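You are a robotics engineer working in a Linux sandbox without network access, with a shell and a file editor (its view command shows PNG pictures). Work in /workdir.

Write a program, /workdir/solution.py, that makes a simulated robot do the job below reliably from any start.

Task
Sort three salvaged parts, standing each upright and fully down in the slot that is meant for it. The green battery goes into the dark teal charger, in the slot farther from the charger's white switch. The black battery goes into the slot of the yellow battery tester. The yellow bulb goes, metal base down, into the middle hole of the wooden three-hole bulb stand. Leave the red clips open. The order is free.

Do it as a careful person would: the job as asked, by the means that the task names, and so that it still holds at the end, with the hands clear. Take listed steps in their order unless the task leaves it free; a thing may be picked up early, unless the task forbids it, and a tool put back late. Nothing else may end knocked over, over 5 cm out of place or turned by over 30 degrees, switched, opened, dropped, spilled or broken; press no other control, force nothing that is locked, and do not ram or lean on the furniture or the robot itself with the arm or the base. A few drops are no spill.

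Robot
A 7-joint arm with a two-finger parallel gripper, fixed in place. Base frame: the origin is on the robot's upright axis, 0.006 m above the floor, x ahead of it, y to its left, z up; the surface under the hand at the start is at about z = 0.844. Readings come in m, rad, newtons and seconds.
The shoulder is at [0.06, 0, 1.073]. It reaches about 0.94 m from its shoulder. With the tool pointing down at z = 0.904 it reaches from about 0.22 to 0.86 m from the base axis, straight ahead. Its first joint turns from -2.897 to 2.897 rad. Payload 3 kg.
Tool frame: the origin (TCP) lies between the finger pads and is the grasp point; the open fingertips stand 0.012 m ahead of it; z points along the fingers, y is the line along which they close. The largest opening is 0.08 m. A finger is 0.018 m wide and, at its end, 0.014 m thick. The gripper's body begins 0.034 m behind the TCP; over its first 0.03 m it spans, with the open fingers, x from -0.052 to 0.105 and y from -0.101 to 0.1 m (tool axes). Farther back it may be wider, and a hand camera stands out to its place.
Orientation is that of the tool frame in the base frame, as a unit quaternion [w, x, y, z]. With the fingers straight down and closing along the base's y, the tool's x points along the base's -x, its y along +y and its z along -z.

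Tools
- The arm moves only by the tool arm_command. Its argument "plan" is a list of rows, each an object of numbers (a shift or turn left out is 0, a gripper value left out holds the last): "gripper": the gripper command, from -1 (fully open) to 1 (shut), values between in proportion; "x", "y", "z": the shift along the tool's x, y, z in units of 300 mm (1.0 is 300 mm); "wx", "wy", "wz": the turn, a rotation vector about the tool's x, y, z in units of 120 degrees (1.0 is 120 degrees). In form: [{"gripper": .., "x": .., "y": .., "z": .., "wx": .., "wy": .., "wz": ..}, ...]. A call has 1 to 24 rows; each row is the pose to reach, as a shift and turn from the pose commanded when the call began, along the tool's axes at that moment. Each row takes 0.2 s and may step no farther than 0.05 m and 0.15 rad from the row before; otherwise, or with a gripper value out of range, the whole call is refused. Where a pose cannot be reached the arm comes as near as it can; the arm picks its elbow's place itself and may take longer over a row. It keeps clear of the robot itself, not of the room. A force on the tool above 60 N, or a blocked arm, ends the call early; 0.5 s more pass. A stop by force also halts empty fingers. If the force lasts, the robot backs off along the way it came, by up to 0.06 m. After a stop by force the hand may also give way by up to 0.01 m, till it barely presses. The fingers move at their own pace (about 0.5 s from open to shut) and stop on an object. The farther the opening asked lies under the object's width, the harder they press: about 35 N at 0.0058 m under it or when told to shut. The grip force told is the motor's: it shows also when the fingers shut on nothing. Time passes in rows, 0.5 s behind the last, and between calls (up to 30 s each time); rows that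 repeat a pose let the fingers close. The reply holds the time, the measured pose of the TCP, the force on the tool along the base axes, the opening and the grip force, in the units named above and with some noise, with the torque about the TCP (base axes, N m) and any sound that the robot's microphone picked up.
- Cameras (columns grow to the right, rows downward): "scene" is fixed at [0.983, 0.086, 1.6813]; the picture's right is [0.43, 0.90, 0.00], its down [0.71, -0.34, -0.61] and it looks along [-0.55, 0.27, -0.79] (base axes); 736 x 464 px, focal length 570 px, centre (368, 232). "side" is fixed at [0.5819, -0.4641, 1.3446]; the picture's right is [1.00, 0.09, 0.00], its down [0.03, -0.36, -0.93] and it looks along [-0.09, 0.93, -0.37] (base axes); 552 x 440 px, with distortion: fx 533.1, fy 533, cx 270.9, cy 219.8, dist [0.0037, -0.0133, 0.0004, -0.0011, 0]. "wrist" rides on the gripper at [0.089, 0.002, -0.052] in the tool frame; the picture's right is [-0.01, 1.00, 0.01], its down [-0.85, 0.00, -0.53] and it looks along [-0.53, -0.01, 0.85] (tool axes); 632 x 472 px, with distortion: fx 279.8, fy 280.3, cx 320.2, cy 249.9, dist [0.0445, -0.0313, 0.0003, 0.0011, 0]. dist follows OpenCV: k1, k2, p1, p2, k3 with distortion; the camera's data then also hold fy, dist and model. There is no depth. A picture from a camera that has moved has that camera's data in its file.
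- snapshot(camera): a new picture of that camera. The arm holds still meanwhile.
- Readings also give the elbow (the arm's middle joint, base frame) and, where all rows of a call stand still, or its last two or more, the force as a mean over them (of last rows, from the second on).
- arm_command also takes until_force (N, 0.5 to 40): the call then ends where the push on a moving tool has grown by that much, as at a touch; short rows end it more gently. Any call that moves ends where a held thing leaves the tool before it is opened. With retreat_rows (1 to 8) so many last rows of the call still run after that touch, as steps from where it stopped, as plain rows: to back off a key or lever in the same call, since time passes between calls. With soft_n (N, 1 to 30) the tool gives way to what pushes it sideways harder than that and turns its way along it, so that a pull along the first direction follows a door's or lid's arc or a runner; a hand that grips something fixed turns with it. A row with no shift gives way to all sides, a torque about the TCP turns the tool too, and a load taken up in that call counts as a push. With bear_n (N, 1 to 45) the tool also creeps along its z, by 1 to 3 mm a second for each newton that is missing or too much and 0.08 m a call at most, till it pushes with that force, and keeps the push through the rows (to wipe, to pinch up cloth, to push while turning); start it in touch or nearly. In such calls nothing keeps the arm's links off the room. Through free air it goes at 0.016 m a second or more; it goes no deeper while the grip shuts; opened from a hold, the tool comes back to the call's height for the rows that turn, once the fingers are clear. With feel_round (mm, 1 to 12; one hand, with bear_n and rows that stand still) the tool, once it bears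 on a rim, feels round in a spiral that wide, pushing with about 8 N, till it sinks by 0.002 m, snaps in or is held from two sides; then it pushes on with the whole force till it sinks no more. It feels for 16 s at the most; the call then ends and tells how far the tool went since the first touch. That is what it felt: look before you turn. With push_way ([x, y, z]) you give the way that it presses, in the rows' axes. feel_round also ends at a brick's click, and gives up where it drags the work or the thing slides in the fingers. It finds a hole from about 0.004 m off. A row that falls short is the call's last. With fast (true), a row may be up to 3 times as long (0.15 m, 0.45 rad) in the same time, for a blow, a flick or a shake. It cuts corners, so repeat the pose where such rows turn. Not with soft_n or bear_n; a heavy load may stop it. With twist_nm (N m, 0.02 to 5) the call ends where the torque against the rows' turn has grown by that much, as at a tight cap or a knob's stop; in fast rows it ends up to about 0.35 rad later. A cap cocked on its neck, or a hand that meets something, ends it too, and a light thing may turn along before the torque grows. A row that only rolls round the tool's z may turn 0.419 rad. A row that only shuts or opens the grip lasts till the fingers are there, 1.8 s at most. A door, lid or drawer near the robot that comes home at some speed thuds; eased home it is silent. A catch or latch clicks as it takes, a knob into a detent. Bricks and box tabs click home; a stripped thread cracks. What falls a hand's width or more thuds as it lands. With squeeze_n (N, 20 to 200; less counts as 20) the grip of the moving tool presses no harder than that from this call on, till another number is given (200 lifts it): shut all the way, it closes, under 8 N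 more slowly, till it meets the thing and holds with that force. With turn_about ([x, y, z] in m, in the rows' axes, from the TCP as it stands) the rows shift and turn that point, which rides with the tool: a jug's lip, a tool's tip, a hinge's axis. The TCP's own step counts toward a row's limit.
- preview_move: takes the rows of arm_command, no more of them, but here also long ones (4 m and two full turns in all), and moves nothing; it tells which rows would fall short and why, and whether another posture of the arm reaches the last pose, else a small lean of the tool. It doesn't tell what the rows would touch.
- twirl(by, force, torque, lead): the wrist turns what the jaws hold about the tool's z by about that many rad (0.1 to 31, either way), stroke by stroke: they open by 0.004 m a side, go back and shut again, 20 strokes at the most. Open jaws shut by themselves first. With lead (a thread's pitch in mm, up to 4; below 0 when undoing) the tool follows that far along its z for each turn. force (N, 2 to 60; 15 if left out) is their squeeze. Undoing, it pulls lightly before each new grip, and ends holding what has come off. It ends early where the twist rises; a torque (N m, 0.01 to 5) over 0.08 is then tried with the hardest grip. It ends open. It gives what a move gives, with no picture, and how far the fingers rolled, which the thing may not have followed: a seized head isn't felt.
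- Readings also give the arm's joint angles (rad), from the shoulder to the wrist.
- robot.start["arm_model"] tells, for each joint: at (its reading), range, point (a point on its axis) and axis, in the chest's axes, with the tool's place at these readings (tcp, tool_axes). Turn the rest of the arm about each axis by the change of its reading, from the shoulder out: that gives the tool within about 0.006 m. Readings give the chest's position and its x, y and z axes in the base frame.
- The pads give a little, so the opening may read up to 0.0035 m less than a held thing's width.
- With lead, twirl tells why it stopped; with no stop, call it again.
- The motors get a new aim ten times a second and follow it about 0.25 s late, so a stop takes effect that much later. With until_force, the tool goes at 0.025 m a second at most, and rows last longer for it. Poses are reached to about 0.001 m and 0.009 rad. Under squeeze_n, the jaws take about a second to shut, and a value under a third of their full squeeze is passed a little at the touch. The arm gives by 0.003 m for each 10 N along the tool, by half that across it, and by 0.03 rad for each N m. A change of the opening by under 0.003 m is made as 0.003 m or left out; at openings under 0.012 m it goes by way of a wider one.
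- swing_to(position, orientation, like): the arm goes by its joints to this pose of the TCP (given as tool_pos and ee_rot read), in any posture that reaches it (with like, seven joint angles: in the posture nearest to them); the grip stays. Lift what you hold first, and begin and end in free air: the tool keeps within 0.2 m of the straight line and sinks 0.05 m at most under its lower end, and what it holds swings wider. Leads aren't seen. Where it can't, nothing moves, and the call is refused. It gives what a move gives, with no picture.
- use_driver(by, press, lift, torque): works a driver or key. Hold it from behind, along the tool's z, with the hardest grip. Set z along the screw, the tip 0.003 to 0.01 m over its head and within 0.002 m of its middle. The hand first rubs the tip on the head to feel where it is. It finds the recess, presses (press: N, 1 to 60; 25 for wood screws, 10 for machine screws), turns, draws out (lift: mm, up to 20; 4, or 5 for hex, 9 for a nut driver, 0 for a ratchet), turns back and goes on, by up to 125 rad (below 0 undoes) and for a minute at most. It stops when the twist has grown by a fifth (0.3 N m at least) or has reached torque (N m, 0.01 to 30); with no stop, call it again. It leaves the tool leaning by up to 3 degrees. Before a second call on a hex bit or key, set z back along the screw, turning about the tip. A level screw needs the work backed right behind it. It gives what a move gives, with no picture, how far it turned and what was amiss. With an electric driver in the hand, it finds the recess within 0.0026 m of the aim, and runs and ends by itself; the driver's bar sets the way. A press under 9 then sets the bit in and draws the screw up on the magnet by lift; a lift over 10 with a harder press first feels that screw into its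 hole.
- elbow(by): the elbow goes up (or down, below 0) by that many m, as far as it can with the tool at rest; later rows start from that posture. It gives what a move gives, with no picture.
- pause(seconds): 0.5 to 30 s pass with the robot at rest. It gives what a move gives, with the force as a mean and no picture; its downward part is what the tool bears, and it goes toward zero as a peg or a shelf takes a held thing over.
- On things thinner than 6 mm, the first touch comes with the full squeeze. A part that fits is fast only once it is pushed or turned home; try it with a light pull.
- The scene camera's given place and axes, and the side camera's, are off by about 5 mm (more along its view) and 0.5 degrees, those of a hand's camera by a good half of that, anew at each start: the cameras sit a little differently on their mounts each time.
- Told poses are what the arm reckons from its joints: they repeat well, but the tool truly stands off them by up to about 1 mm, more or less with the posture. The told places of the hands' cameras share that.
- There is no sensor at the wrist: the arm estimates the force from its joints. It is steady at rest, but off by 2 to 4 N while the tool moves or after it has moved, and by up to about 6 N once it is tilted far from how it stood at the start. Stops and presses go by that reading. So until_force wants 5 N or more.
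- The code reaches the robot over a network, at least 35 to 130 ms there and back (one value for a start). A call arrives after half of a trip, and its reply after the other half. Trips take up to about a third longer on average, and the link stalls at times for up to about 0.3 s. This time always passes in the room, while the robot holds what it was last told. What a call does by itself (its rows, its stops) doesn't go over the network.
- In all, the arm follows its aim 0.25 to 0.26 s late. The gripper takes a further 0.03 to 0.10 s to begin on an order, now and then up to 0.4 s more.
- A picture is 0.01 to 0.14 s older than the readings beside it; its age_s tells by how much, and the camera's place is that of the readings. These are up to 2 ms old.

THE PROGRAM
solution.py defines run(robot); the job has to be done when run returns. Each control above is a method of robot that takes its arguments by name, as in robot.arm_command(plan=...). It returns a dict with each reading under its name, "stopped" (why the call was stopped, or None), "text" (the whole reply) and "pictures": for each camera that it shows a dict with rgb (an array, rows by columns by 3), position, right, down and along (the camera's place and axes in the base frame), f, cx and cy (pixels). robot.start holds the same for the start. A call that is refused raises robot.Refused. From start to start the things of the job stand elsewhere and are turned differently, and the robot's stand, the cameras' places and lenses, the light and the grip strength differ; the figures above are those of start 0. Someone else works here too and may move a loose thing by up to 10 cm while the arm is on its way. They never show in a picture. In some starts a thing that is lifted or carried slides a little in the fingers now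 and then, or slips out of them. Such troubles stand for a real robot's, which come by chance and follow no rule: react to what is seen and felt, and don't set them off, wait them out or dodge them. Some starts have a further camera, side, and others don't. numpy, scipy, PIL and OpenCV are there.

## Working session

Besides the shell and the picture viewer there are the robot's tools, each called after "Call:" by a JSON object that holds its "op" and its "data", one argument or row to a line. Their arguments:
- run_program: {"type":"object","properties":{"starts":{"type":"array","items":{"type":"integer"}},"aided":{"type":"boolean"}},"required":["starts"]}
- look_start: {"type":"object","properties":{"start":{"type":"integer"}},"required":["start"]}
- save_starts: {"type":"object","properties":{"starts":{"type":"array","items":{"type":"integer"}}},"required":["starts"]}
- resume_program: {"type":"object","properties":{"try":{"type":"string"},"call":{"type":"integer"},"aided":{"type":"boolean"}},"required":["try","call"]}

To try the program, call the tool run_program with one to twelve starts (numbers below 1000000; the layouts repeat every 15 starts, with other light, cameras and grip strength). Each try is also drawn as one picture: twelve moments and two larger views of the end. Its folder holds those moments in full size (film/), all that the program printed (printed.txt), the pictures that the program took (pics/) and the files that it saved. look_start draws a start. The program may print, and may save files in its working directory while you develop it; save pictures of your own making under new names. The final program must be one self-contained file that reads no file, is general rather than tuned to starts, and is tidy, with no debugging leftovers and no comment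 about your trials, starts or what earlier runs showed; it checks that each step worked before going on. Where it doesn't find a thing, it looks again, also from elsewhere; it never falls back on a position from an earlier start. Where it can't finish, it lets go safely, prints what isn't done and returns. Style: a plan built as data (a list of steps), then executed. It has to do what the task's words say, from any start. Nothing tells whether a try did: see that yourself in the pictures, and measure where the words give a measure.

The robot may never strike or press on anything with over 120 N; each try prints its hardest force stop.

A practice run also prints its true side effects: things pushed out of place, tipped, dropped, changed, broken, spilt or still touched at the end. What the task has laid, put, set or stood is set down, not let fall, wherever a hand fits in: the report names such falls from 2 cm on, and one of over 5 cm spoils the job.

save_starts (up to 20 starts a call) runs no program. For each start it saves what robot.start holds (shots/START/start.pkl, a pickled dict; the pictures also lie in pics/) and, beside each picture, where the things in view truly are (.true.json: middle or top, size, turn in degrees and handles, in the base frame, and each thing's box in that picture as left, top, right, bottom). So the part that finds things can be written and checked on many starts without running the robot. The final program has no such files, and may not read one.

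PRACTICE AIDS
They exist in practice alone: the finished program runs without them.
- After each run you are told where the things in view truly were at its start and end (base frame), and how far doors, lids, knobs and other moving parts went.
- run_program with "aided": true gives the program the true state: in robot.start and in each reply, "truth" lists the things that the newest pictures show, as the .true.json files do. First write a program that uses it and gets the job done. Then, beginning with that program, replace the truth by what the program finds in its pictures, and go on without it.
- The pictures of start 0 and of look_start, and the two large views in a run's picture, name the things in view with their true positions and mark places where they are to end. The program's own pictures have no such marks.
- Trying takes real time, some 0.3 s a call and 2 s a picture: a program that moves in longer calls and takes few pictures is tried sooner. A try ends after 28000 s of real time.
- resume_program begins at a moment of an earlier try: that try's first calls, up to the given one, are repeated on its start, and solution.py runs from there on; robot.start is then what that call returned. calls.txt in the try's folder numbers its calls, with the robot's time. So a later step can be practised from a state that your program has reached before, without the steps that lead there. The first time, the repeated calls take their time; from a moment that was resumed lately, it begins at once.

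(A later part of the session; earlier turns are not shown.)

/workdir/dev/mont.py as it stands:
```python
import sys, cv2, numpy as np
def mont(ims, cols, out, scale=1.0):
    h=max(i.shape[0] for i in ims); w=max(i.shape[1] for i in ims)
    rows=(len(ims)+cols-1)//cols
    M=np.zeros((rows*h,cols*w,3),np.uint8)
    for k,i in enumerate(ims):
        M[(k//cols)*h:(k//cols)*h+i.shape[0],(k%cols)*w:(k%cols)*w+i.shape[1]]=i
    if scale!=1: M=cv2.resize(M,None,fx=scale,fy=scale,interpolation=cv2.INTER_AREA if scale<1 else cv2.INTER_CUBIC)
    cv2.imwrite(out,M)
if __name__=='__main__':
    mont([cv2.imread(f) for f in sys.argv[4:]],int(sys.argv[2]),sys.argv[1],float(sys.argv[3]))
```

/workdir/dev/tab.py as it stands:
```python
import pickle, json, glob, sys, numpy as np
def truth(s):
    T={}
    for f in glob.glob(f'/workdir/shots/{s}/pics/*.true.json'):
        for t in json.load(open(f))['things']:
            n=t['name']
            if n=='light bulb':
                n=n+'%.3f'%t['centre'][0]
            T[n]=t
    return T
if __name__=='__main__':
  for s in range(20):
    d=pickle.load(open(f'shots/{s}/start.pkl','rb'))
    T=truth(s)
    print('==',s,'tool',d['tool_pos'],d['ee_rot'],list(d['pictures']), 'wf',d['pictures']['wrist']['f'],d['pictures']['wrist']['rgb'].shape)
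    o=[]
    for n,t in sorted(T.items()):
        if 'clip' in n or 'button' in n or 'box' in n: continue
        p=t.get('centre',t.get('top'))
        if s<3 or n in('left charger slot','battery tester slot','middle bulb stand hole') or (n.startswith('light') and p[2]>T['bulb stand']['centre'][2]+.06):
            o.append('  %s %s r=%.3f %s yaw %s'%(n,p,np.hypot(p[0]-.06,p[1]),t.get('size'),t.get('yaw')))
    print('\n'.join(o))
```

```bash
cd /workdir; cat > dev/tab2.py <<'E'
import pickle, json, glob, sys, numpy as np
from tab import truth
from scipy.spatial.transform import Rotation as R
np.set_printoptions(precision=3,suppress=True,linewidth=250)
for s in sorted(range(40),key=lambda s:(s%15,s)):
    d=pickle.load(open(f'/workdir/shots/{s}/start.pkl','rb'))
    T=truth(s)
    c=T['left charger slot']; o=np.array(c['top']); a=np.radians(c['yaw'])
    M=np.array([[np.cos(a),np.sin(a),0],[-np.sin(a),np.cos(a),0],[0,0,1]])
    f=lambda p:(M@(np.array(p)-o)*1000).round().astype(int)
    yb=max([t for n,t in T.items() if n.startswith('light')],key=lambda t:t['centre'][2])
    g=lambda n:T[n].get('centre',T[n].get('top'))
    print('%2d'%s,'yaw%4d'%c['yaw'],'base',f([.06,0,1.073]),'yb',f(yb['centre']),'te',f(g('battery tester slot'))[:2],int(T['battery tester slot']['yaw']-c['yaw']),'st',f(g('middle bulb stand hole'))[:2],int(T['middle bulb stand hole']['yaw']-c['yaw']),'g',f(g('rechargeable battery')),'k',f(g('alkaline battery')),'r %.3f %.3f'%(np.hypot(o[0]-.06,o[1]),np.hypot(yb['centre'][0]-.06,yb['centre'][1])),yb['size'][2],T['alkaline battery']['size'][2],T['alkaline battery']['tilt'],T['rechargeable battery']['tilt'])
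for s in range(40):
    d=pickle.load(open(f'/workdir/shots/{s}/start.pkl','rb'))
    w=d['pictures']['wrist']; q=d['ee_rot']; Rm=R.from_quat(q[1:]+q[:1]).as_matrix()
    print(s,len(d['pictures']),Rm.T@(w['position']-d['tool_pos']),Rm.T@w['along'],w['f'],w['model'],w['dist'],w['rgb'].shape[:2],d['pictures']['scene'].get('model'),d['pictures'].get('side',{}).get('model'))
E
cd dev; python3 tab2.py
```

```text
 0 yaw -40 base [  66 -826  195] yb [384  -2  59] te [ 289 -396] -6 st [ 275 -235] -13 g [  99 -278   -5] k [  47 -199   -5] r 0.828 0.883 0.106 0.05 0 0
15 yaw -40 base [  66 -826  195] yb [384  -2  59] te [ 289 -396] -6 st [ 275 -235] -13 g [  99 -278   -5] k [  47 -199   -5] r 0.828 0.883 0.106 0.05 0 0
30 yaw -40 base [  66 -826  195] yb [385  -1  59] te [ 289 -396] -6 st [ 275 -235] -13 g [  99 -278   -5] k [  47 -199   -5] r 0.828 0.884 0.106 0.05 0 0
 1 yaw -85 base [ 342 -795  182] yb [385   1  59] te [ 290 -401] -13 st [ 284 -236] -9 g [  87 -256   -4] k [  20 -236   -4] r 0.865 0.797 0.106 0.05 0 0
16 yaw -85 base [ 342 -795  182] yb [385   1  59] te [ 290 -401] -13 st [ 284 -236] -9 g [  87 -256   -4] k [  20 -236   -4] r 0.865 0.797 0.106 0.05 0 0
31 yaw -85 base [ 342 -795  182] yb [385   1  59] te [ 290 -401] -13 st [ 284 -236] -9 g [  87 -256   -4] k [  20 -236   -4] r 0.865 0.797 0.106 0.05 0 0
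 2 yaw -42 base [ 261 -846  185] yb [385  -2  59] te [ 276 -400] 11 st [ 283 -244] -6 g [  62 -269   -5] k [  90 -209   -5] r 0.885 0.853 0.106 0.05 0 0
17 yaw -42 base [ 261 -846  185] yb [385  -2  59] te [ 276 -400] 11 st [ 283 -244] -6 g [  62 -268   -5] k [  90 -209   -5] r 0.885 0.853 0.106 0.05 0 0
32 yaw -42 base [ 261 -846  185] yb [385  -2  59] te [ 276 -400] 11 st [ 283 -244] -6 g [  62 -269   -5] k [  90 -209   -5] r 0.885 0.853 0.106 0.05 0 0
 3 yaw -90 base [ 107 -772  191] yb [385  -1  59] te [ 274 -395] 13 st [ 274 -233] -16 g [ -28 -231   -5] k [ 112 -231   -5] r 0.779 0.820 0.106 0.05 0 0
18 yaw -90 base [ 108 -772  191] yb [386  -1  59] te [ 275 -395] 13 st [ 275 -233] -16 g [ -27 -231   -5] k [ 113 -231   -5] r 0.780 0.820 0.106 0.05 0 0
33 yaw -90 base [ 107 -772  191] yb [385  -1  59] te [ 274 -395] 13 st [ 274 -233] -16 g [ -28 -231   -5] k [ 112 -231   -5] r 0.779 0.820 0.106 0.05 0 0
 4 yaw -87 base [ 216 -802  189] yb [384  -3  59] te [ 282 -411] 1 st [ 265 -236] -8 g [ -39 -277   -5] k [  81 -307   -5] r 0.831 0.817 0.106 0.05 0 0
19 yaw -87 base [ 216 -802  189] yb [384  -3  59] te [ 282 -411] 1 st [ 265 -236] -8 g [ -39 -277   -5] k [  81 -307   -5] r 0.831 0.817 0.106 0.05 0 0
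34 yaw -87 base [ 216 -802  189] yb [384  -3  59] te [ 282 -411] 1 st [ 265 -236] -8 g [ -39 -277   -5] k [  81 -307   -5] r 0.831 0.817 0.106 0.05 0 0
 5 yaw-137 base [  99 -816  183] yb [386  -3  59] te [ 260 -401] 13 st [ 264 -233] -3 g [  -4 -298   -4] k [ -68 -315   -4] r 0.822 0.862 0.106 0.05 0 0
20 yaw-137 base [  99 -816  183] yb [385  -2  59] te [ 260 -401] 13 st [ 264 -233] -3 g [  -4 -298   -4] k [ -68 -315   -4] r 0.822 0.862 0.106 0.05 0 0
35 yaw-137 base [  99 -816  183] yb [386  -3  59] te [ 260 -401] 13 st [ 264 -233] -3 g [  -4 -298   -4] k [ -68 -315   -4] r 0.822 0.862 0.106 0.05 0 0
 6 yaw -88 base [ 297 -808  192] yb [385  -2  59] te [ 274 -418] 7 st [ 272 -250] 17 g [  80 -239   -5] k [ -17 -298   -5] r 0.861 0.810 0.106 0.05 0 0
21 yaw -88 base [ 297 -808  192] yb [385  -2  59] te [ 274 -418] 7 st [ 272 -250] 17 g [  81 -239   -5] k [ -17 -298   -5] r 0.861 0.810 0.106 0.05 0 0
36 yaw -88 base [ 297 -808  192] yb [385  -2  59] te [ 274 -418] 7 st [ 272 -250] 17 g [  80 -239   -5] k [ -17 -298   -5] r 0.861 0.810 0.106 0.05 0 0
 7 yaw-136 base [ 244 -772  184] yb [385   1  59] te [ 287 -412] -1 st [ 284 -243] 1 g [ -64 -237   -4] k [  30 -316   -4] r 0.810 0.786 0.106 0.05 0 0
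22 yaw-136 base [ 244 -772  184] yb [385   1  59] te [ 287 -412] -1 st [ 284 -243] 1 g [ -63 -237   -4] k [  30 -316   -4] r 0.810 0.786 0.106 0.05 0 0
37 yaw-136 base [ 244 -772  184] yb [385   1  59] te [ 287 -412] -1 st [ 284 -243] 1 g [ -63 -237   -4] k [  30 -316   -4] r 0.810 0.786 0.106 0.05 0 0
 8 yaw -83 base [ 182 -769  180] yb [385  -2  59] te [ 290 -407] 0 st [ 282 -247] 5 g [ 118 -278   -4] k [   2 -290   -4] r 0.790 0.793 0.106 0.05 0 0
23 yaw -83 base [ 182 -769  180] yb [385  -2  59] te [ 290 -407] 0 st [ 282 -247] 5 g [ 118 -278   -4] k [   2 -290   -4] r 0.790 0.793 0.106 0.05 0 0
38 yaw -83 base [ 182 -769  180] yb [385  -2  59] te [ 290 -407] 0 st [ 282 -247] 5 g [ 118 -278   -4] k [   2 -290   -4] r 0.790 0.793 0.106 0.05 0 0
 9 yaw -51 base [  99 -831  180] yb [384   3  59] te [ 276 -395] 14 st [ 280 -229] -12 g [  -1 -258   -5] k [  79 -228   -5] r 0.837 0.881 0.106 0.05 0 0
24 yaw -51 base [  99 -831  180] yb [384   3  59] te [ 276 -395] 14 st [ 280 -229] -12 g [  -1 -258   -5] k [  79 -228   -5] r 0.837 0.881 0.106 0.05 0 0
39 yaw -51 base [ 100 -830  180] yb [385   3  59] te [ 277 -394] 14 st [ 281 -229] -12 g [   0 -257   -5] k [  80 -227   -5] r 0.836 0.881 0.106 0.05 0 0
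10 yaw -93 base [  87 -768  189] yb [384   2  59] te [ 285 -397] 12 st [ 284 -237] 18 g [  96 -243   -5] k [ -54 -251   -5] r 0.773 0.826 0.106 0.05 0 0
25 yaw -93 base [  87 -768  189] yb [385   2  59] te [ 285 -397] 12 st [ 284 -237] 18 g [  96 -243   -5] k [ -53 -251   -5] r 0.773 0.826 0.106 0.05 0 0
11 yaw -89 base [ 184 -774  197] yb [385   2  59] te [ 294 -398] -5 st [ 278 -227] 19 g [  65 -289   -5] k [  79 -248   -5] r 0.796 0.802 0.106 0.05 0 0
26 yaw -89 base [ 184 -774  197] yb [385   2  59] te [ 293 -398] -5 st [ 278 -227] 19 g [  65 -289   -5] k [  79 -248   -5] r 0.796 0.802 0.106 0.05 0 0
12 yaw -85 base [  92 -776  184] yb [385  -1  59] te [ 281 -396] 3 st [ 288 -245] 19 g [ -43 -224   -5] k [  26 -303   -5] r 0.781 0.829 0.106 0.05 0 0
27 yaw -85 base [  92 -776  184] yb [385  -1  59] te [ 281 -396] 3 st [ 288 -245] 19 g [ -43 -224   -5] k [  26 -303   -5] r 0.781 0.829 0.106 0.05 0 0
13 yaw -84 base [ 110 -768  189] yb [385  -1  59] te [ 291 -417] -6 st [ 274 -254] 18 g [ -53 -220   -4] k [  54 -281   -4] r 0.776 0.814 0.106 0.05 0 0
28 yaw -84 base [ 110 -768  189] yb [385  -1  59] te [ 291 -417] -6 st [ 274 -254] 18 g [ -53 -220   -4] k [  54 -281   -4] r 0.776 0.814 0.106 0.05 0 0
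14 yaw -94 base [ 191 -784  191] yb [385   2  59] te [ 286 -397] 3 st [ 272 -251] 3 g [  91 -198   -5] k [  -1 -260   -5] r 0.807 0.809 0.106 0.05 0 0
29 yaw -94 base [ 191 -784  191] yb [385   2  59] te [ 286 -397] 3 st [ 271 -251] 3 g [  91 -198   -5] k [  -1 -260   -5] r 0.807 0.809 0.106 0.05 0 0
0 3 [ 0.089  0.004 -0.052] [-0.531 -0.008  0.847] 279.8 radial [ 0.044 -0.031  0.     0.001  0.   ] (472, 632) None radial
1 3 [ 0.089  0.005 -0.05 ] [-0.598 -0.046  0.8  ] 262.4 radial [ 0.054 -0.029  0.001 -0.001  0.   ] (472, 632) None radial
2 3 [ 0.087 -0.003 -0.052] [-0.532 -0.018  0.847] 245.7 radial [ 0.099 -0.039  0.001  0.     0.   ] (472, 632) None radial
3 3 [ 0.09   0.004 -0.054] [-0.489 -0.028  0.872] 249.8 radial [ 0.051 -0.026 -0.    -0.     0.   ] (472, 632) None radial
4 3 [ 0.084  0.006 -0.047] [-0.595 -0.035  0.803] 184.7 radial [ 0.092 -0.014 -0.001  0.001  0.   ] (472, 632) None radial
5 3 [ 0.089  0.003 -0.053] [-0.595 -0.048  0.803] 240.4 radial [ 0.07  -0.024  0.002 -0.001  0.   ] (472, 632) None radial
6 3 [ 0.094 -0.003 -0.054] [-0.542 -0.006  0.84 ] 249.8 radial [ 0.085 -0.023 -0.001 -0.001  0.   ] (472, 632) None radial
7 3 [ 0.083 -0.005 -0.048] [-0.57   0.043  0.821] 221.0 radial [ 0.042 -0.011 -0.001  0.001  0.   ] (472, 632) None radial
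8 3 [ 0.087 -0.003 -0.048] [-0.557 -0.06   0.828] 232.3 radial [ 0.058 -0.009  0.001 -0.001  0.   ] (472, 632) None radial
9 3 [ 0.093  0.004 -0.051] [-0.545 -0.013  0.838] 249.9 radial [ 0.093 -0.034 -0.003  0.001  0.   ] (472, 632) None radial
10 3 [ 0.087 -0.    -0.051] [-0.521 -0.043  0.853] 201.5 radial [ 0.092 -0.007  0.     0.001  0.   ] (472, 632) None radial
11 3 [ 0.087 -0.002 -0.05 ] [-0.63  -0.002  0.777] 254.9 radial [ 0.035 -0.013  0.    -0.002  0.   ] (472, 632) None radial
12 3 [ 0.088  0.001 -0.05 ] [-0.505  0.042  0.862] 240.9 radial [ 0.079 -0.007 -0.002  0.     0.   ] (472, 632) None radial
13 3 [ 0.089 -0.003 -0.053] [-0.599 -0.013  0.8  ] 269.5 radial [ 0.03  -0.022  0.     0.     0.   ] (472, 632) None radial
14 3 [ 0.092  0.001 -0.051] [-0.601  0.052  0.797] 244.2 radial [ 0.056 -0.02  -0.002  0.001  0.   ] (472, 632) None radial
15 3 [ 0.087  0.003 -0.052] [-0.552  0.034  0.833] 253.3 radial [ 0.023  0.002 -0.001  0.     0.   ] (472, 632) None radial
16 3 [ 0.092 -0.002 -0.052] [-0.504 -0.035  0.863] 220.1 radial [ 0.031 -0.003  0.001 -0.001  0.   ] (472, 632) None radial
17 3 [ 0.094 -0.002 -0.053] [-0.537 -0.023  0.843] 256.8 radial [ 0.037 -0.022  0.    -0.     0.   ] (472, 632) None radial
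18 3 [ 0.094 -0.004 -0.053] [-0.601  0.011  0.799] 225.1 radial [ 0.068 -0.022  0.002  0.     0.   ] (472, 632) None radial
19 3 [ 0.085  0.005 -0.049] [-0.566  0.067  0.822] 242.1 radial [ 0.044 -0.015  0.001  0.001  0.   ] (472, 632) None radial
20 3 [ 0.091  0.    -0.05 ] [-0.6   -0.07   0.797] 272.9 radial [ 0.05  -0.029  0.    -0.001  0.   ] (472, 632) None radial
21 3 [ 0.09   0.005 -0.049] [-0.528  0.008  0.849] 236.7 radial [ 0.071 -0.021 -0.003 -0.003  0.   ] (472, 632) None radial
22 3 [ 0.083 -0.004 -0.049] [-0.606  0.045  0.794] 211.8 radial [ 0.031  0.015  0.001 -0.002  0.   ] (472, 632) None radial
23 3 [ 0.091  0.005 -0.052] [-0.504 -0.026  0.863] 231.7 radial [ 0.074 -0.027  0.003  0.     0.   ] (472, 632) None radial
24 3 [ 0.086  0.005 -0.051] [-0.578 -0.044  0.815] 289.1 radial [ 0.046 -0.035 -0.     0.002  0.   ] (472, 632) None radial
25 3 [ 0.083  0.003 -0.048] [-0.615  0.026  0.788] 266.4 radial [ 0.028 -0.021  0.    -0.     0.   ] (472, 632) None radial
26 3 [ 0.088  0.001 -0.05 ] [-0.529  0.016  0.849] 237.9 radial [ 0.034 -0.002 -0.002 -0.001  0.   ] (472, 632) None radial
27 3 [ 0.087 -0.001 -0.052] [-0.587  0.035  0.809] 253.8 radial [ 0.068 -0.03  -0.001  0.     0.   ] (472, 632) None radial
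28 3 [ 0.09  -0.005 -0.052] [-0.627  0.023  0.779] 248.9 radial [ 0.049 -0.011  0.     0.001  0.   ] (472, 632) None radial
29 3 [ 0.091 -0.001 -0.05 ] [-0.629 -0.001  0.777] 254.3 radial [ 0.091 -0.013  0.001  0.     0.   ] (472, 632) None radial
30 3 [ 0.089  0.006 -0.052] [-0.493  0.02   0.87 ] 231.6 radial [ 0.024  0.023 -0.     0.002  0.   ] (472, 632) None radial
31 3 [ 0.089  0.006 -0.049] [-0.592  0.055  0.804] 225.3 radial [ 0.1   -0.032  0.     0.001  0.   ] (472, 632) None radial
32 3 [ 0.086  0.001 -0.048] [-0.502 -0.063  0.862] 248.7 radial [ 0.053 -0.017  0.001 -0.     0.   ] (472, 632) None radial
33 3 [ 0.093 -0.004 -0.05 ] [-0.529  0.04   0.848] 274.3 radial [ 0.022 -0.016  0.001 -0.     0.   ] (472, 632) None radial
34 3 [ 0.092 -0.002 -0.053] [-0.578  0.035  0.815] 217.6 radial [ 0.048 -0.009  0.     0.     0.   ] (472, 632) None radial
35 3 [ 0.092  0.004 -0.053] [-0.535 -0.052  0.844] 216.5 radial [ 0.075 -0.022 -0.     0.001  0.   ] (472, 632) None radial
36 3 [ 0.093  0.    -0.054] [-0.585  0.062  0.808] 219.6 radial [ 0.064 -0.019  0.001 -0.003  0.   ] (472, 632) None radial
37 3 [ 0.086 -0.006 -0.049] [-0.612 -0.042  0.79 ] 224.1 radial [ 0.069 -0.014 -0.    -0.     0.   ] (472, 632) None radial
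38 3 [ 0.088  0.004 -0.051] [-0.604  0.01   0.797] 231.6 radial [ 0.063 -0.023  0.001 -0.002  0.   ] (472, 632) None radial
39 3 [ 0.085  0.004 -0.051] [-0.61  -0.032  0.792] 239.5 radial [ 0.093 -0.033 -0.     0.003  0.   ] (472, 632) None radial
```

```bash
cd /workdir/dev; cat > lib.py <<'E'
import pickle, json, glob, sys, numpy as np, cv2
from tab import truth
from mont import mont
from scipy.spatial.transform import Rotation as Rot
np.set_printoptions(precision=4,suppress=True,linewidth=200)
def start(s): return pickle.load(open(f'/workdir/shots/{s}/start.pkl','rb'))
def K(p): return np.array([[p['f'],0,p['cx']],[0,p.get('fy',p['f']),p['cy']],[0,0,1.]])
def D(p): return np.array(p.get('dist',np.zeros(5)),float)
def Rc(p): return np.array([p['right'],p['down'],p['along']],float)
def proj(p,X):
    X=np.atleast_2d(np.array(X,float)); Y=(X-p['position'])@Rc(p).T
    return cv2.projectPoints(Y,np.zeros(3),np.zeros(3),K(p),D(p))[0][:,0]
def ray(p,uv):
    n=cv2.undistortPoints(np.array(uv,float).reshape(-1,1,2),K(p),D(p))[0,0]
    d=Rc(p).T@np.r_[n,1]; return np.array(p['position']),d/np.linalg.norm(d)
def tri(rays):
    A=sum(np.eye(3)-np.outer(d,d) for o,d in rays); b=sum((np.eye(3)-np.outer(d,d))@o for o,d in rays)
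    X=np.linalg.solve(A,b); return X,np.array([np.linalg.norm(np.cross(X-o,d)) for o,d in rays])
def bench(s):
    c=truth(s%15)['left charger slot']; o=np.array(c['top'])-[0,0,.034]; a=np.radians(c['yaw'])
    return o,np.array([[np.cos(a),np.sin(a),0],[-np.sin(a),np.cos(a),0],[0,0,1]])
def bray(s,cam,uv):
    o,d=ray(start(s)['pictures'][cam],uv); O,M=bench(s); return M@(o-O),M@d
E
python3 -c "
from lib import *
print('cab front-left-bottom',tri([bray(1,'scene',(1193-736,94)),bray(15,'scene',(888-736,710-464)),bray(16,'scene',(86,1058-928)),bray(6,'scene',(462,76)),bray(13,'scene',(1219-736,86)),bray(14,'scene',(126,776-464))]))
print('cab back-left-bottom',tri([bray(15,'scene',(803-736,712-464)),bray(16,'scene',(22,1033-928))]))
print('cab front-right-bottom',tri([bray(7,'scene',(1372-736,264)),bray(9,'scene',(1420-736,659-464)),bray(6,'scene',(706,240))]))
print('table back-left',tri([bray(15,'scene',(843-736,888-464)),bray(16,'scene',(6,1250-928)),bray(6,'scene',(444,133))]))
print('table front-left',tri([bray(15,'scene',(1290-736,874-464)),bray(0,'scene',(250,127)),bray(6,'scene',(127,287))]))
print('plug1',tri([bray(15,'scene',(836-736,790-464)),bray(16,'scene',(34,1140-928)),bray(6,'scene',(476,101))]))
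print('plug2',tri([bray(1,'scene',(1368-736,217)),bray(16,'scene',(199,1052-928)),bray(6,'scene',(605,197))]))
"

```

```text
cab front-left-bottom (array([0.0338, 0.0448, 0.3091]), array([0.0163, 0.0117, 0.011 , 0.0074, 0.0134, 0.0031]))
cab back-left-bottom (array([0.0337, 0.1878, 0.3171]), array([0.0066, 0.0066]))
cab front-right-bottom (array([0.5298, 0.0376, 0.3185]), array([0.0052, 0.003 , 0.0027]))
table back-left (array([-0.1206,  0.1877,  0.0013]), array([0.0112, 0.0117, 0.0019]))
table front-left (array([-0.1224, -0.6315,  0.0056]), array([0.0074, 0.0092, 0.0024]))
plug1 (array([-0.0188,  0.1701,  0.1655]), array([0.0074, 0.0082, 0.0016]))
plug2 (array([0.3342, 0.1554, 0.1619]), array([0.0132, 0.0096, 0.0037]))
```

```bash
cd /workdir; cat > dev/head.py <<'E'
import numpy as np, pickle, time
from scipy.spatial.transform import Rotation as Rot
np.set_printoptions(precision=4,suppress=True,linewidth=200)
def rot(q): return Rot.from_quat([q[1],q[2],q[3],q[0]]).as_matrix()
def hand(az,tilt=0.,roll=0.):
    # az: direction in which the camera stands out; tilt>0 raises the camera
    x=np.array([np.cos(az),np.sin(az),0]); z=np.array([0,0,-1.]); R=np.c_[x,np.cross(z,x),z]
    return R@Rot.from_rotvec([0,tilt,0]).as_matrix()@Rot.from_rotvec([roll,0,0]).as_matrix()
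class Arm:
    def __init__(s,robot): s.r=robot; s.last=robot.start; s.log=[]
    @property
    def p(s): return np.array(s.last['tool_pos'])
    @property
    def R(s): return rot(s.last['ee_rot'])
    def move(s,p,R=None,step=.04,**kw):
        R=s.R if R is None else R
        while True:
            d=s.R.T@(np.array(p)-s.p); w=Rot.from_matrix(s.R.T@R).as_rotvec()
            n=int(max(1,np.ceil(np.linalg.norm(d)/step),np.ceil(np.linalg.norm(w)/.14)))
            rows=[dict(zip(('x','y','z','wx','wy','wz'),map(float,np.r_[d/.3,w/np.radians(120)]*k/n))) for k in range(1,min(n,24)+1)]
            s.last=s.r.arm_command(plan=rows,**kw)
            print('move t',s.last['time_s'],'err',(s.p-p)*1e3,Rot.from_matrix(s.R.T@R).as_rotvec(),s.last['stopped'],s.last['wrist_force'],s.last['joint angles'],list(s.last['pictures']))
            if n<=24 or s.last['stopped']: return s.last
    def grip(s,w,**kw):
        s.last=s.r.arm_command(plan=[{'gripper':1-w/.04}],**kw); print('grip',s.last['gripper_width'],s.last['gripper_force'],s.last['time_s'])
    def snap(s,cam,tag):
        s.last=s.r.snapshot(camera=cam); s.log.append((tag,s.last)); return s.last['pictures'][cam]
    def save(s): pickle.dump(s.log,open('log.pkl','wb'))
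def things(r):
    T={}
    tr=r['truth']; tr=tr['things'] if isinstance(tr,dict) else tr
    for t in tr:
        if t['name']=='light bulb' and 'light bulb' in T and T['light bulb']['centre'][2]>t['centre'][2]: continue
        T[t['name']]=t
    return T
E
cat dev/head.py - > solution.py <<'E'
def run(robot):
    A=Arm(robot); T=things(robot.start)
    c=T['left charger slot']; O=np.array(c['top'])-[0,0,.034]; a=np.radians(c['yaw'])
    M=Rot.from_rotvec([0,0,a]).as_matrix(); B=lambda *p:O+M@np.array(p); out=a+np.pi/2
    print([m for m in dir(robot) if not m.startswith('_')])
    P=B(.25,-.33,.22)
    r=A.move(P,hand(out+np.pi)); print(r['text'])
    for k in range(5):
        A.move(P,hand(out+np.pi+k*np.pi/4*.999))
        for cam in('scene','side','wrist'): A.snap(cam,'turn%d'%k)
    print(A.last['text'])
    for tag,p,t in(('tester',(.29,-.47,.16),.5),('stand',(.28,-.3,.18),.5),('bulb',(.385,-.1,.18),.6),('charger',(0.01,-.09,.17),.6),('charger2',(0.0,-.06,.11),.6),('up',(0.0,-.15,.17),.6),('tray',(0.0,-.3,.12),.5)):
        A.move(B(*p),hand(out,t))
        for cam in('scene','side','wrist'): A.snap(cam,tag)
    A.save()
E
```

```text
(no output)
```

Call:
{"op": "run_program", "data": {
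  "starts": [13],
  "aided": true
}}

```text
start 13: the program crashed; ended at 4 s after 5 calls; force stops 0; side effects: none; picture: runs/003_start13/film.png
truly, at the start (base frame, m): rechargeable battery middle [0.588, 0.22, 0.88], turned -169.0 degrees; left charger slot top [0.812, 0.19, 0.884], turned -84.0 degrees; alkaline battery middle [0.538, 0.107, 0.88], turned 135.0 degrees; battery tester slot top [0.428, -0.143, 0.878], turned -90.0 degrees; light bulb middle [0.851, -0.193, 0.943], turned -84.0 degrees; middle bulb stand hole top [0.588, -0.109, 0.862], turned -66.0 degrees; battery tester clip middle [0.45, -0.143, 0.946], turned to 100.0 degrees (shut 0.0, open 100.0); battery tester button middle [0.352, -0.143, 0.881], slid to -0.0 (shut 0.0, open 0.003); battery tester middle [0.392, -0.143, 0.889], turned -90.0 degrees; light bulb middle [0.561, -0.048, 0.915], turned -66.0 degrees; light bulb middle [0.615, -0.169, 0.915], turned -66.0 degrees; game disc middle [0.602, -0.318, 0.873], turned -84.0 degrees
truly, at the end (base frame, m): rechargeable battery middle [0.588, 0.22, 0.88], turned -169.0 degrees; left charger slot top [0.812, 0.19, 0.884], turned -84.0 degrees; alkaline battery middle [0.538, 0.107, 0.88], turned 135.0 degrees; battery tester slot top [0.428, -0.143, 0.878], turned -90.0 degrees; light bulb middle [0.851, -0.193, 0.943], turned -84.0 degrees; middle bulb stand hole top [0.588, -0.109, 0.862], turned -66.0 degrees; battery tester clip middle [0.45, -0.143, 0.946], turned to 100.0 degrees (shut 0.0, open 100.0); light bulb middle [0.561, -0.048, 0.915], turned -66.0 degrees; light bulb middle [0.615, -0.169, 0.915], turned -66.0 degrees; bulb stand middle [0.588, -0.109, 0.867], turned -66.0 degrees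; battery tester middle [0.392, -0.143, 0.889], turned -90.0 degrees; battery tester button middle [0.352, -0.143, 0.881], slid to -0.0 (shut 0.0, open 0.003); game disc middle [0.602, -0.318, 0.873], turned -84.0 degrees; battery tray middle [0.554, 0.139, 0.86], turned -78.0 degrees; disc rest middle [0.602, -0.318, 0.861], turned -84.0 degrees; battery charger switch middle [0.814, 0.095, 0.891], turned to -12.0 degrees (shut -12.0, open 12.0)
truly, parts that move: battery tester clip turns from 0 (shut) to 100 (open) degrees: 100 at the start, 100 to 100 on the way, 100 at the end; battery tester button slides from 0 (shut) to 3 (open) mm: -0 at the start, -0 to -0 on the way, -0 at the end; battery charger switch turns from -12 (shut) to 12 (open) degrees: -12 at the start, -12 to -12 on the way, -12 at the end
['Refused', 'start']
move t 3.0 err [-0.6399 -1.0751  0.    ] [ 0.      0.     -0.0007] None [1.1, -0.2, -0.8] [-0.136, -0.262, -0.066, 2.361, -0.019, 1.042, -0.293] []
time_s: 3.0
tool_pos: [0.5093, -0.0942, 1.07]
ee_rot: [0.0, -0.052, 0.999, 0.0]
wrist_force: [1.1, -0.2, -0.8]
moment: [0.02, 0.13, -0.1]
gripper_width: 0.0801
gripper_force: 0.1
joint angles: [-0.136, -0.262, -0.066, 2.361, -0.019, 1.042, -0.293]
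elbow: [0.0569, -0.005, 1.4002]
joints allow a turn about the tool's z of: [2.443, -3.491]
chest position: [-0.0, 0.0001, 1.073]
chest axes: [[1.0, 0.0, 0.0], [0.0, 1.0, 0.0], [0.0, 0.0, 1.0]]
move t 3.9 err [-0.0399  0.2249  0.2   ] [ 0.      0.     -0.0007] None [1.1, -0.2, -0.2] [-0.136, -0.262, -0.065, 2.36, -0.019, 1.042, -0.29] []
Traceback (most recent call last):
  File "solution.py", line 44, in run
    A.move(P,hand(out+np.pi+k*np.pi/4*.999))
    ~~~~~~^^^^^^^^^^^^^^^^^^^^^^^^^^^^^^^^^^
  File "solution.py", line 18, in move
    d=s.R.T@(np.array(p)-s.p); w=Rot.from_matrix(s.R.T@R).as_rotvec()
      ^^^
  File "solution.py", line 14, in R
    def R(s): return rot(s.last['ee_rot'])
                         ~~~~~~^^^^^^^^^^
KeyError: 'ee_rot'
```

```bash
cd /workdir; for f in dev/head.py solution.py; do python3 - $f <<'E'
import sys
s=open(sys.argv[1]).read()
s=s.replace("s.last=s.r.snapshot(camera=cam); s.log.append((tag,s.last)); return s.last['pictures'][cam]","r=s.r.snapshot(camera=cam); s.shot=r; s.log.append((tag,cam,r,s.last)); return r['pictures'][cam]").replace("print(A.last['text'])","print(A.shot['text'],list(A.shot))").replace("; print(r['text'])","")
open(sys.argv[1],'w').write(s)
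E
done
```

```text
(no output)
```

Call:
{"op": "run_program", "data": {
  "starts": [13],
  "aided": true
}}

```text
start 13: the program ran to its end; ended at 27 s after 49 calls; force stops 0; side effects: none; picture: runs/004_start13/film.png
truly, at the start (base frame, m): rechargeable battery middle [0.588, 0.22, 0.88], turned -169.0 degrees; left charger slot top [0.812, 0.19, 0.884], turned -84.0 degrees; alkaline battery middle [0.538, 0.107, 0.88], turned 135.0 degrees; battery tester slot top [0.428, -0.143, 0.878], turned -90.0 degrees; light bulb middle [0.851, -0.193, 0.943], turned -84.0 degrees; middle bulb stand hole top [0.588, -0.109, 0.862], turned -66.0 degrees; battery tester clip middle [0.45, -0.143, 0.946], turned to 100.0 degrees (shut 0.0, open 100.0); battery tester button middle [0.352, -0.143, 0.881], slid to -0.0 (shut 0.0, open 0.003); battery tester middle [0.392, -0.143, 0.889], turned -90.0 degrees; light bulb middle [0.561, -0.048, 0.915], turned -66.0 degrees; light bulb middle [0.615, -0.169, 0.915], turned -66.0 degrees; game disc middle [0.602, -0.318, 0.873], turned -84.0 degrees
truly, at the end (base frame, m): rechargeable battery middle [0.588, 0.22, 0.88], turned -169.0 degrees; left charger slot top [0.812, 0.19, 0.884], turned -84.0 degrees; alkaline battery middle [0.538, 0.107, 0.88], turned 135.0 degrees; battery tester slot top [0.428, -0.143, 0.878], turned -90.0 degrees; light bulb middle [0.851, -0.193, 0.943], turned -84.0 degrees; middle bulb stand hole top [0.588, -0.109, 0.862], turned -66.0 degrees; battery tray middle [0.554, 0.139, 0.86], turned -78.0 degrees; used battery box middle [0.672, 0.231, 0.884], turned -84.0 degrees; light bulb middle [0.561, -0.048, 0.915], turned -66.0 degrees; bulb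 stand middle [0.588, -0.109, 0.867], turned -66.0 degrees; battery charger middle [0.797, 0.143, 0.892], turned -84.0 degrees; battery tester clip middle [0.45, -0.143, 0.946], turned to 100.0 degrees (shut 0.0, open 100.0); top left bench drawer middle [0.551, 0.028, 0.684], slid to 0.0 (shut 0.0, open 0.56); battery charger switch middle [0.814, 0.095, 0.891], turned to -12.0 degrees (shut -12.0, open 12.0); left charger clip middle [0.834, 0.192, 0.952], turned to 100.0 degrees (shut 0.0, open 100.0); right charger clip middle [0.838, 0.153, 0.952], turned to 100.0 degrees (shut 0.0, open 100.0)
truly, parts that move: battery tester clip turns from 0 (shut) to 100 (open) degrees: 100 at the start, 100 to 100 on the way, 100 at the end; battery tester button slides from 0 (shut) to 3 (open) mm: -0 at the start, -0 to -0 on the way, -0 at the end; battery charger switch turns from -12 (shut) to 12 (open) degrees: -12 at the start, -12 to -12 on the way, -12 at the end; top left bench drawer slides from 0 (shut) to 560 (open) mm: 0 at the start, 0 to 0 on the way, 0 at the end; bulb tester switch turns from -12 (shut) to 12 (open) degrees: -12 at the start, -12 to -12 on the way, -12 at the end; blue cabinet drawer in the fifth row and fifth col slides from 0 (shut) to 95 (open) mm: 0 at the start, 0 to 0 on the way, 0 at the end; blue cabinet drawer in the fifth row and fourth co slides from 0 (shut) to 95 (open) mm: 0 at the start, 0 to 0 on the way, 0 at the end; left charger clip turns from 0 (shut) to 100 (open) degrees: 100 at the start, 100 to 100 on the way, 100 at the end
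['Refused', 'start']
move t 2.9 err [-0.3399 -0.9751  1.2   ] [ 0.0039  0.0022 -0.0027] None [-0.1, 0.5, 0.0] [-0.136, -0.262, -0.068, 2.358, -0.016, 1.045, -0.297] []
move t 4.5 err [ 0.7601  0.9249 -1.1   ] [-0.0038 -0.0042  0.0074] None [1.1, -0.3, 0.1] [-0.134, -0.257, -0.063, 2.36, -0.023, 1.042, -0.295] []
move t 6.7 err [-0.2399 -0.7751 -0.3   ] [-0.0009  0.0018 -0.0023] None [0.7, 0.5, -0.2] [-0.047, -0.264, -0.15, 2.361, -0.044, 1.04, -1.058] []
move t 8.9 err [-0.0399  0.7249  0.3   ] [0.     0.     0.0016] None [0.7, 0.6, -1.6] [0.045, -0.269, -0.236, 2.36, -0.072, 1.045, -1.822] []
move t 11.0 err [-0.4399 -0.0751 -0.3   ] [-0.0007 -0.0019 -0.0003] None [1.0, 0.1, -1.9] [0.138, -0.278, -0.325, 2.361, -0.103, 1.045, -2.583] []
move t 13.2 err [0.1601 0.0249 0.8   ] [ 0.0022 -0.0039  0.0004] None [0.1, -0.4, 0.7] [0.237, -0.288, -0.419, 2.36, -0.134, 1.047, -3.341] []
taken ['stopped', 'text', 'taken', 'truth', 'pictures']
move t 14.9 err [-0.988   1.0397  0.1   ] [-0.0021 -0.0022  0.0001] None [3.4, 0.6, 0.1] [0.042, -0.913, -0.801, 3.035, -0.592, 0.497, -3.412] []
move t 17.1 err [ 1.4886 -1.6753 -0.5   ] [-0.0021  0.0084 -0.0021] None [0.8, 0.5, -0.3] [0.716, -0.428, -1.051, 2.606, -0.461, 0.335, -3.218] []
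move t 19.2 err [-0.8913  0.2438  1.    ] [0.0044 0.0068 0.0013] None [1.3, -0.9, 1.1] [1.95, -0.6, -2.175, 1.869, -0.503, 0.396, -3.281] []
move t 22.1 err [ 0.8617 -0.9472 -0.2   ] [ 0.0052 -0.0017 -0.0067] None [2.7, -0.3, 0.5] [2.522, -0.452, -2.243, 1.984, -1.042, 0.417, -2.238] []
move t 23.5 err [0.4713 1.2717 0.2   ] [-0.0034 -0.0018  0.001 ] None [1.2, 0.8, 0.6] [2.56, -0.716, -2.22, 1.841, -1.353, 0.51, -2.082] []
move t 25.0 err [ 0.2783 -1.2207 -0.5   ] [-0.0027 -0.0063 -0.0007] None [2.0, -1.2, 0.1] [2.224, -0.377, -1.951, 2.182, -1.155, 0.396, -2.107] []
move t 26.8 err [-0.4434 -0.5415  0.7   ] [ 0.0032 -0.0019  0.0035] None [2.9, 0.0, 0.1] [1.428, -0.33, -1.197, 2.618, -1.244, 0.36, -1.948] []
```

```bash
cd /workdir/dev; ls ../runs/004_start13 ../runs/004_start13/film; head -20 ../runs/004_start13/calls.txt | cut -c1-150; python3 -c "
from lib import *
L=pickle.load(open('../runs/004_start13/log.pkl','rb'))
ims=[]
for c in('scene','side'):
  for tag,cam,r,l in L:
    if cam==c and tag.startswith('turn'):
        p=r['pictures'][cam]; u,v=proj(p,np.array(l['tool_pos'])+[0,0,.08])[0]
        ims.append(cv2.getRectSubPix(p['rgb'],(260,260),(u,v))[...,::-1])
mont(ims,5,'m1.png',1.2)
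mont([r['pictures'][cam]['rgb'][...,::-1] for tag,cam,r,l in L if cam=='wrist' and tag in('tester','stand','bulb','charger','charger2','tray')],2,'m2.png')
"
```

```text
../runs/004_start13:
calls.txt
film
film.png
log.pkl
pics
printed.txt
solution.py

../runs/004_start13/film:
00_0s.png
01_5s.png
02_7s.png
03_11s.png
04_13s.png
05_15s.png
06_17s.png
07_19s.png
08_22s.png
09_25s.png
10_27s.png
11_27s.png
1 2.9 s arm_command
2 4.5 s arm_command
3 4.6 s snapshot
4 4.7 s snapshot
5 4.8 s snapshot
6 6.7 s arm_command
7 6.8 s snapshot
8 7.0 s snapshot
9 7.1 s snapshot
10 8.9 s arm_command
11 9.0 s snapshot
12 9.1 s snapshot
13 9.2 s snapshot
14 11.0 s arm_command
15 11.1 s snapshot
16 11.2 s snapshot
17 11.3 s snapshot
18 13.2 s arm_command
19 13.2 s snapshot
20 13.4 s snapshot
```

View /workdir/dev/m1.png

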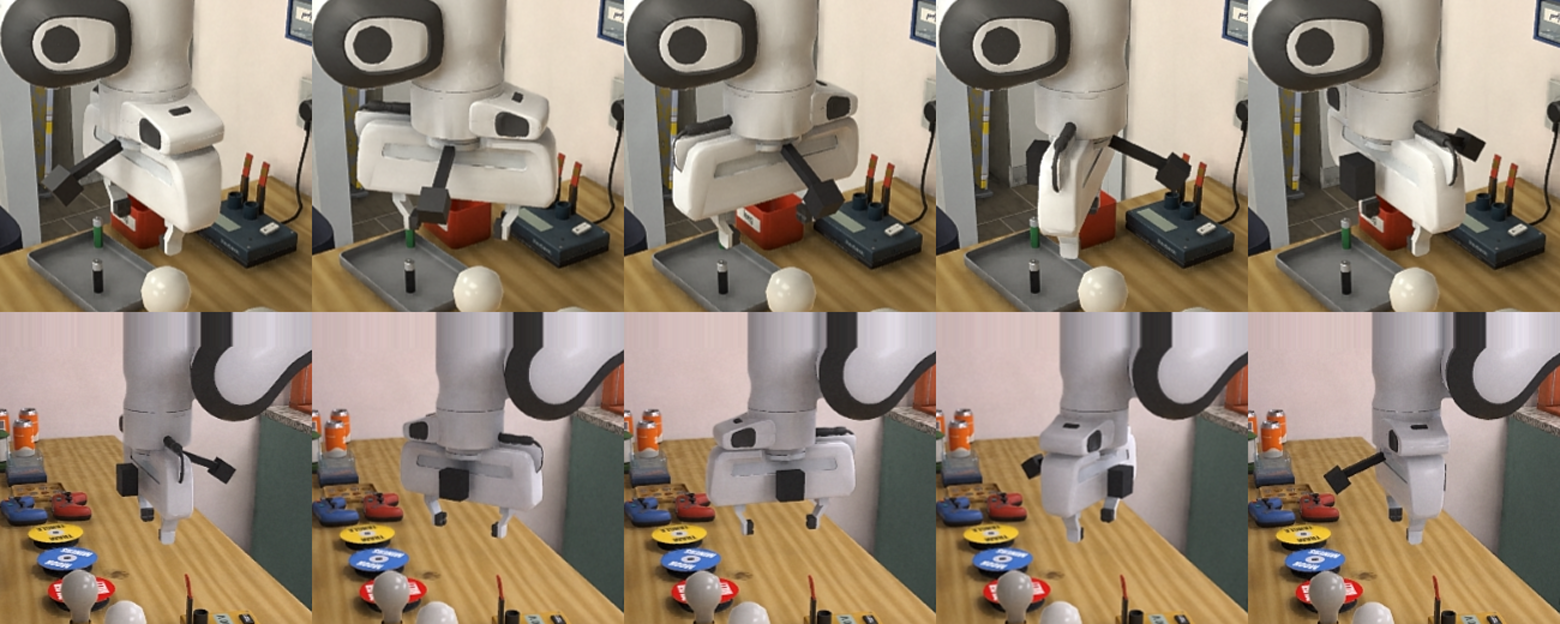

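View /workdir/dev/m2.png

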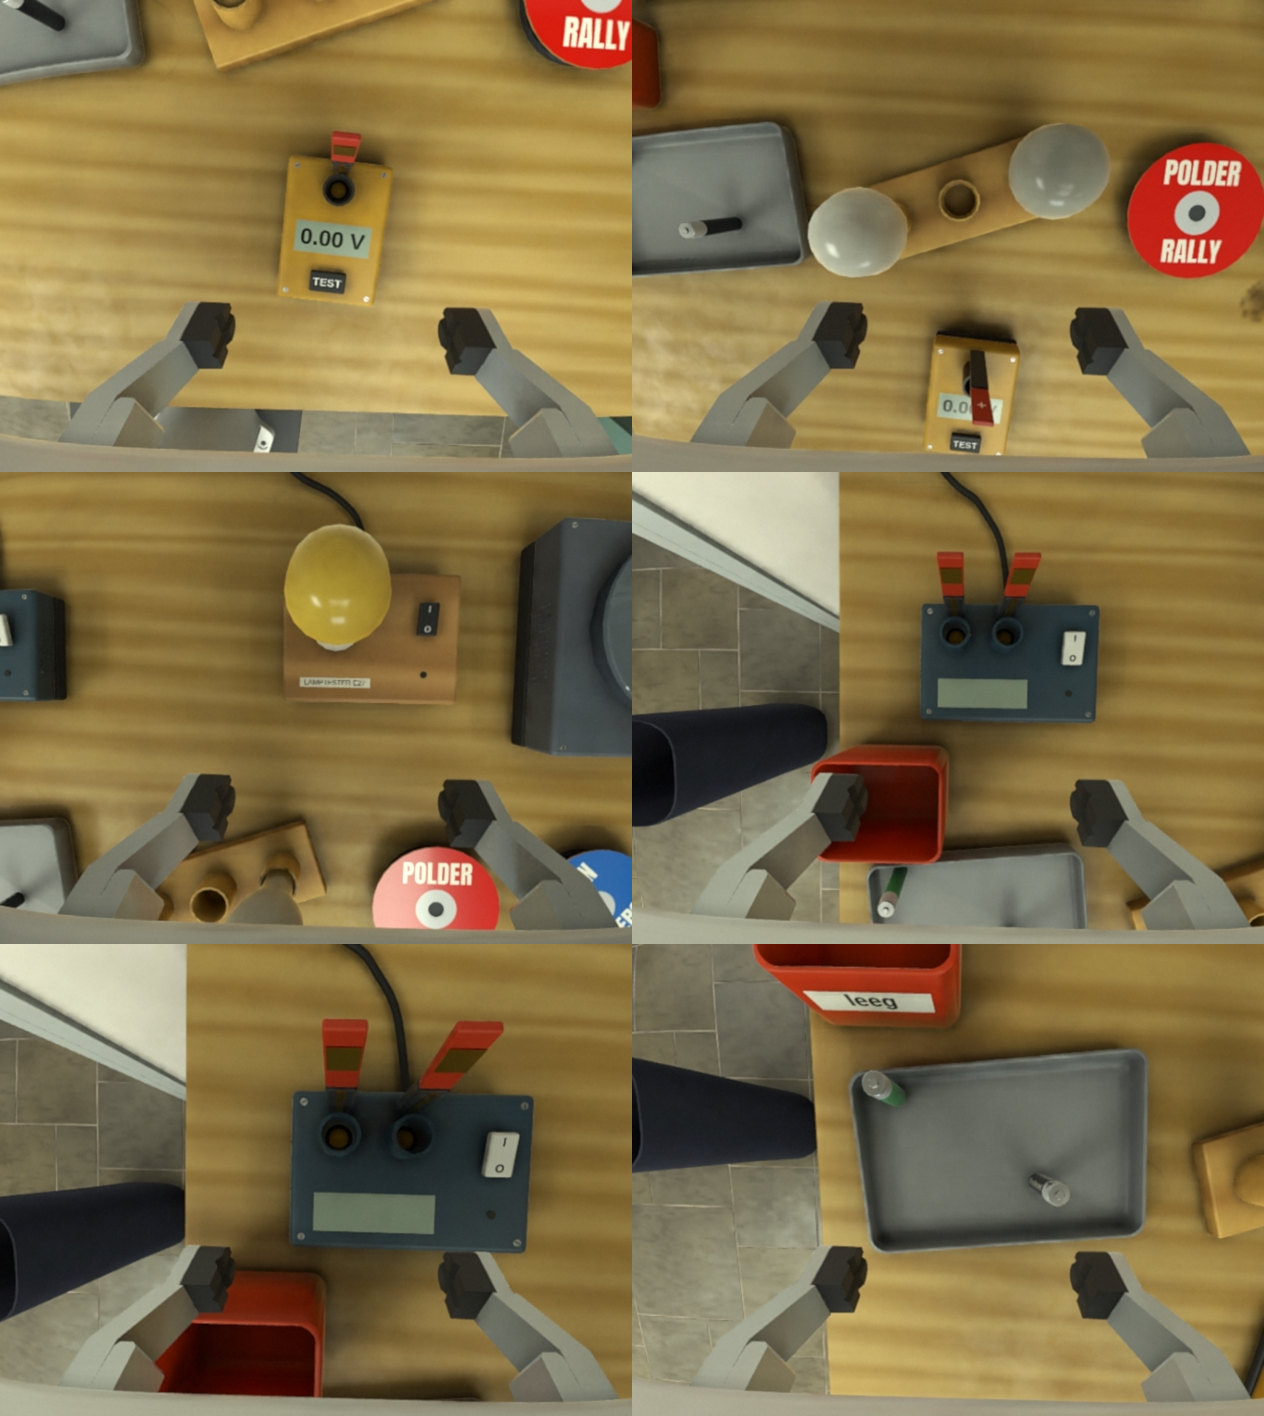

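```bash
cd /workdir/dev; cat > ov.py <<'E'
from lib import *
import itertools
L=pickle.load(open('../runs/004_start13/log.pkl','rb'))
def rot(q): return Rot.from_quat([q[1],q[2],q[3],q[0]]).as_matrix()
boxes=[((-.009,.04,-.012),(.009,.054,.012)),((-.009,-.054,-.012),(.009,-.04,.012)),((-.02,-.101,-.1),(.02,.1,-.034)),((-.052,-.018,-.08),(-.024,.018,-.04)),((.076,-.016,-.066),(.102,.01,-.04))]
ims=[]
for c,tg in(('scene','turn3'),('scene','turn4'),('scene','turn1'),('side','turn0'),('side','turn2'),('side','turn3')):
  for tag,cam,r,l in L:
    if cam==c and tag==tg:
        p=r['pictures'][cam]; P=np.array(l['tool_pos']); R=rot(l['ee_rot']); u,v=proj(p,P+[0,0,.05])[0].round()
        n=180 if c=='scene' else 144; s=450/n
        im=cv2.resize(cv2.getRectSubPix(p['rgb'],(n,n),(u-.5,v-.5))[...,::-1],None,fx=s,fy=s,interpolation=cv2.INTER_CUBIC)
        for lo,hi in boxes:
            C=np.array(list(itertools.product(*zip(lo,hi)))); U=((proj(p,C@R.T+P)-[u-n/2,v-n/2])*s).astype(int)
            for i in range(8):
                for b in(1,2,4):
                    if not i&b: cv2.line(im,tuple(U[i]),tuple(U[i|b]),(0,255,0),1)
        ims.append(im)
mont(ims,3,'m1.png')
ims=[]
for s,c,n in((11,'scene','y'),(11,'scene','middle bulb stand hole'),(13,'side','battery tester slot'),(13,'side','left charger slot'),(13,'side','alkaline battery'),(12,'scene','rechargeable battery')):
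    T=truth(s); p=start(s)['pictures'][c]
    t=T[n] if n!='y' else max([t for n,t in T.items() if n.startswith('light')],key=lambda t:t['centre'][2])
    X=np.array(t['centre']) if 'centre' in t else np.array(t['top'])+[0,0,.03]
    ims.append(cv2.resize(cv2.getRectSubPix(p['rgb'],(110,100),tuple(proj(p,X)[0].round()+.5))[...,::-1],None,fx=4,fy=4,interpolation=cv2.INTER_CUBIC))
mont(ims,3,'m2.png')
E
python3 ov.py; python3 -c "
from lib import *
L=pickle.load(open('../runs/004_start13/log.pkl','rb'))
seen=set()
for tag,cam,r,l in L:
  for t in r['truth']:
    if t['name'] not in seen and ('charger' in t['name'] or 'bulb test' in t['name'] or 'cabinet' in t['name'] or 'socket' in t['name']): seen.add(t['name']); print(t)
"
```

```text
{'name': 'left charger slot', 'top': [0.812, 0.19, 0.884], 'size': [0.018, 0.018], 'yaw': -84.0}
{'name': 'battery charger switch', 'centre': [0.814, 0.095, 0.891], 'handles': [[0.813, 0.095, 0.893]], 'moves': 'turns', 'axis': [-0.1, 0.99, 0.0], 'pivot': [0.814, 0.095, 0.889], 'now': -12.0, 'shut_open': [-12.0, 12.0]}
{'name': 'bulb tester', 'centre': [0.844, -0.224, 0.883], 'size': [0.15, 0.11, 0.066], 'yaw': -84.0, 'tilt': 0, 'foot_top_z': [0.85, 0.916]}
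{'name': 'bulb tester switch', 'centre': [0.863, -0.267, 0.897], 'handles': [[0.863, -0.267, 0.899]], 'moves': 'turns', 'axis': [-0.1, 0.99, 0.0], 'pivot': [0.863, -0.267, 0.895], 'now': -12.0, 'shut_open': [-12.0, 12.0]}
{'name': 'blue cabinet drawer in the fifth row and fifth col', 'centre': [0.955, -0.204, 1.183], 'handles': [[0.883, -0.211, 1.177]], 'moves': 'slides', 'axis': [-0.99, -0.1, 0.0], 'now': 0.0, 'shut_open': [0.0, 0.095]}
{'name': 'blue cabinet drawer in the fifth row and fourth co', 'centre': [0.947, -0.123, 1.183], 'handles': [[0.875, -0.131, 1.177]], 'moves': 'slides', 'axis': [-0.99, -0.1, 0.0], 'now': 0.0, 'shut_open': [0.0, 0.095]}
{'name': 'bulb tester plug', 'centre': [1.014, -0.126, 1.011], 'size': [0.036, 0.036, 0.041], 'yaw': -84.0, 'tilt': 90, 'foot_top_z': [0.993, 1.029]}
{'name': 'left charger clip', 'centre': [0.834, 0.192, 0.952], 'handles': [[0.837, 0.193, 0.967]], 'moves': 'turns', 'axis': [-0.1, 0.99, 0.0], 'pivot': [0.831, 0.192, 0.938], 'now': 100.0, 'shut_open': [0.0, 100.0]}
{'name': 'right charger clip', 'centre': [0.838, 0.153, 0.952], 'handles': [[0.841, 0.153, 0.967]], 'moves': 'turns', 'axis': [-0.1, 0.99, 0.0], 'pivot': [0.835, 0.152, 0.938], 'now': 100.0, 'shut_open': [0.0, 100.0]}
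{'name': 'battery charger', 'centre': [0.797, 0.143, 0.892], 'size': [0.15, 0.1, 0.084], 'yaw': -84.0, 'tilt': 0, 'foot_top_z': [0.85, 0.934]}
{'name': 'cabinet foot', 'centre': [0.889, 0.129, 1.176], 'size': [0.022, 0.022, 0.009], 'yaw': -36.0, 'tilt': 0, 'foot_top_z': [1.171, 1.18]}
{'name': 'battery charger plug', 'centre': [0.979, 0.222, 1.011], 'size': [0.036, 0.036, 0.041], 'yaw': -84.0, 'tilt': 90, 'foot_top_z': [0.993, 1.029]}
{'name': 'battery charger cord', 'centre': [0.936, 0.195, 0.886], 'corners': [[0.969, 0.219, 0.974], [0.965, 0.226, 0.903], [0.849, 0.149, 0.865], [0.849, 0.149, 0.865]], 'top_z': 0.981}
{'name': 'blue cabinet drawer in the fifth row and first col', 'centre': [0.923, 0.119, 1.183], 'handles': [[0.85, 0.111, 1.177]], 'moves': 'slides', 'axis': [-0.99, -0.1, 0.0], 'now': 0.0, 'shut_open': [0.0, 0.095]}
```

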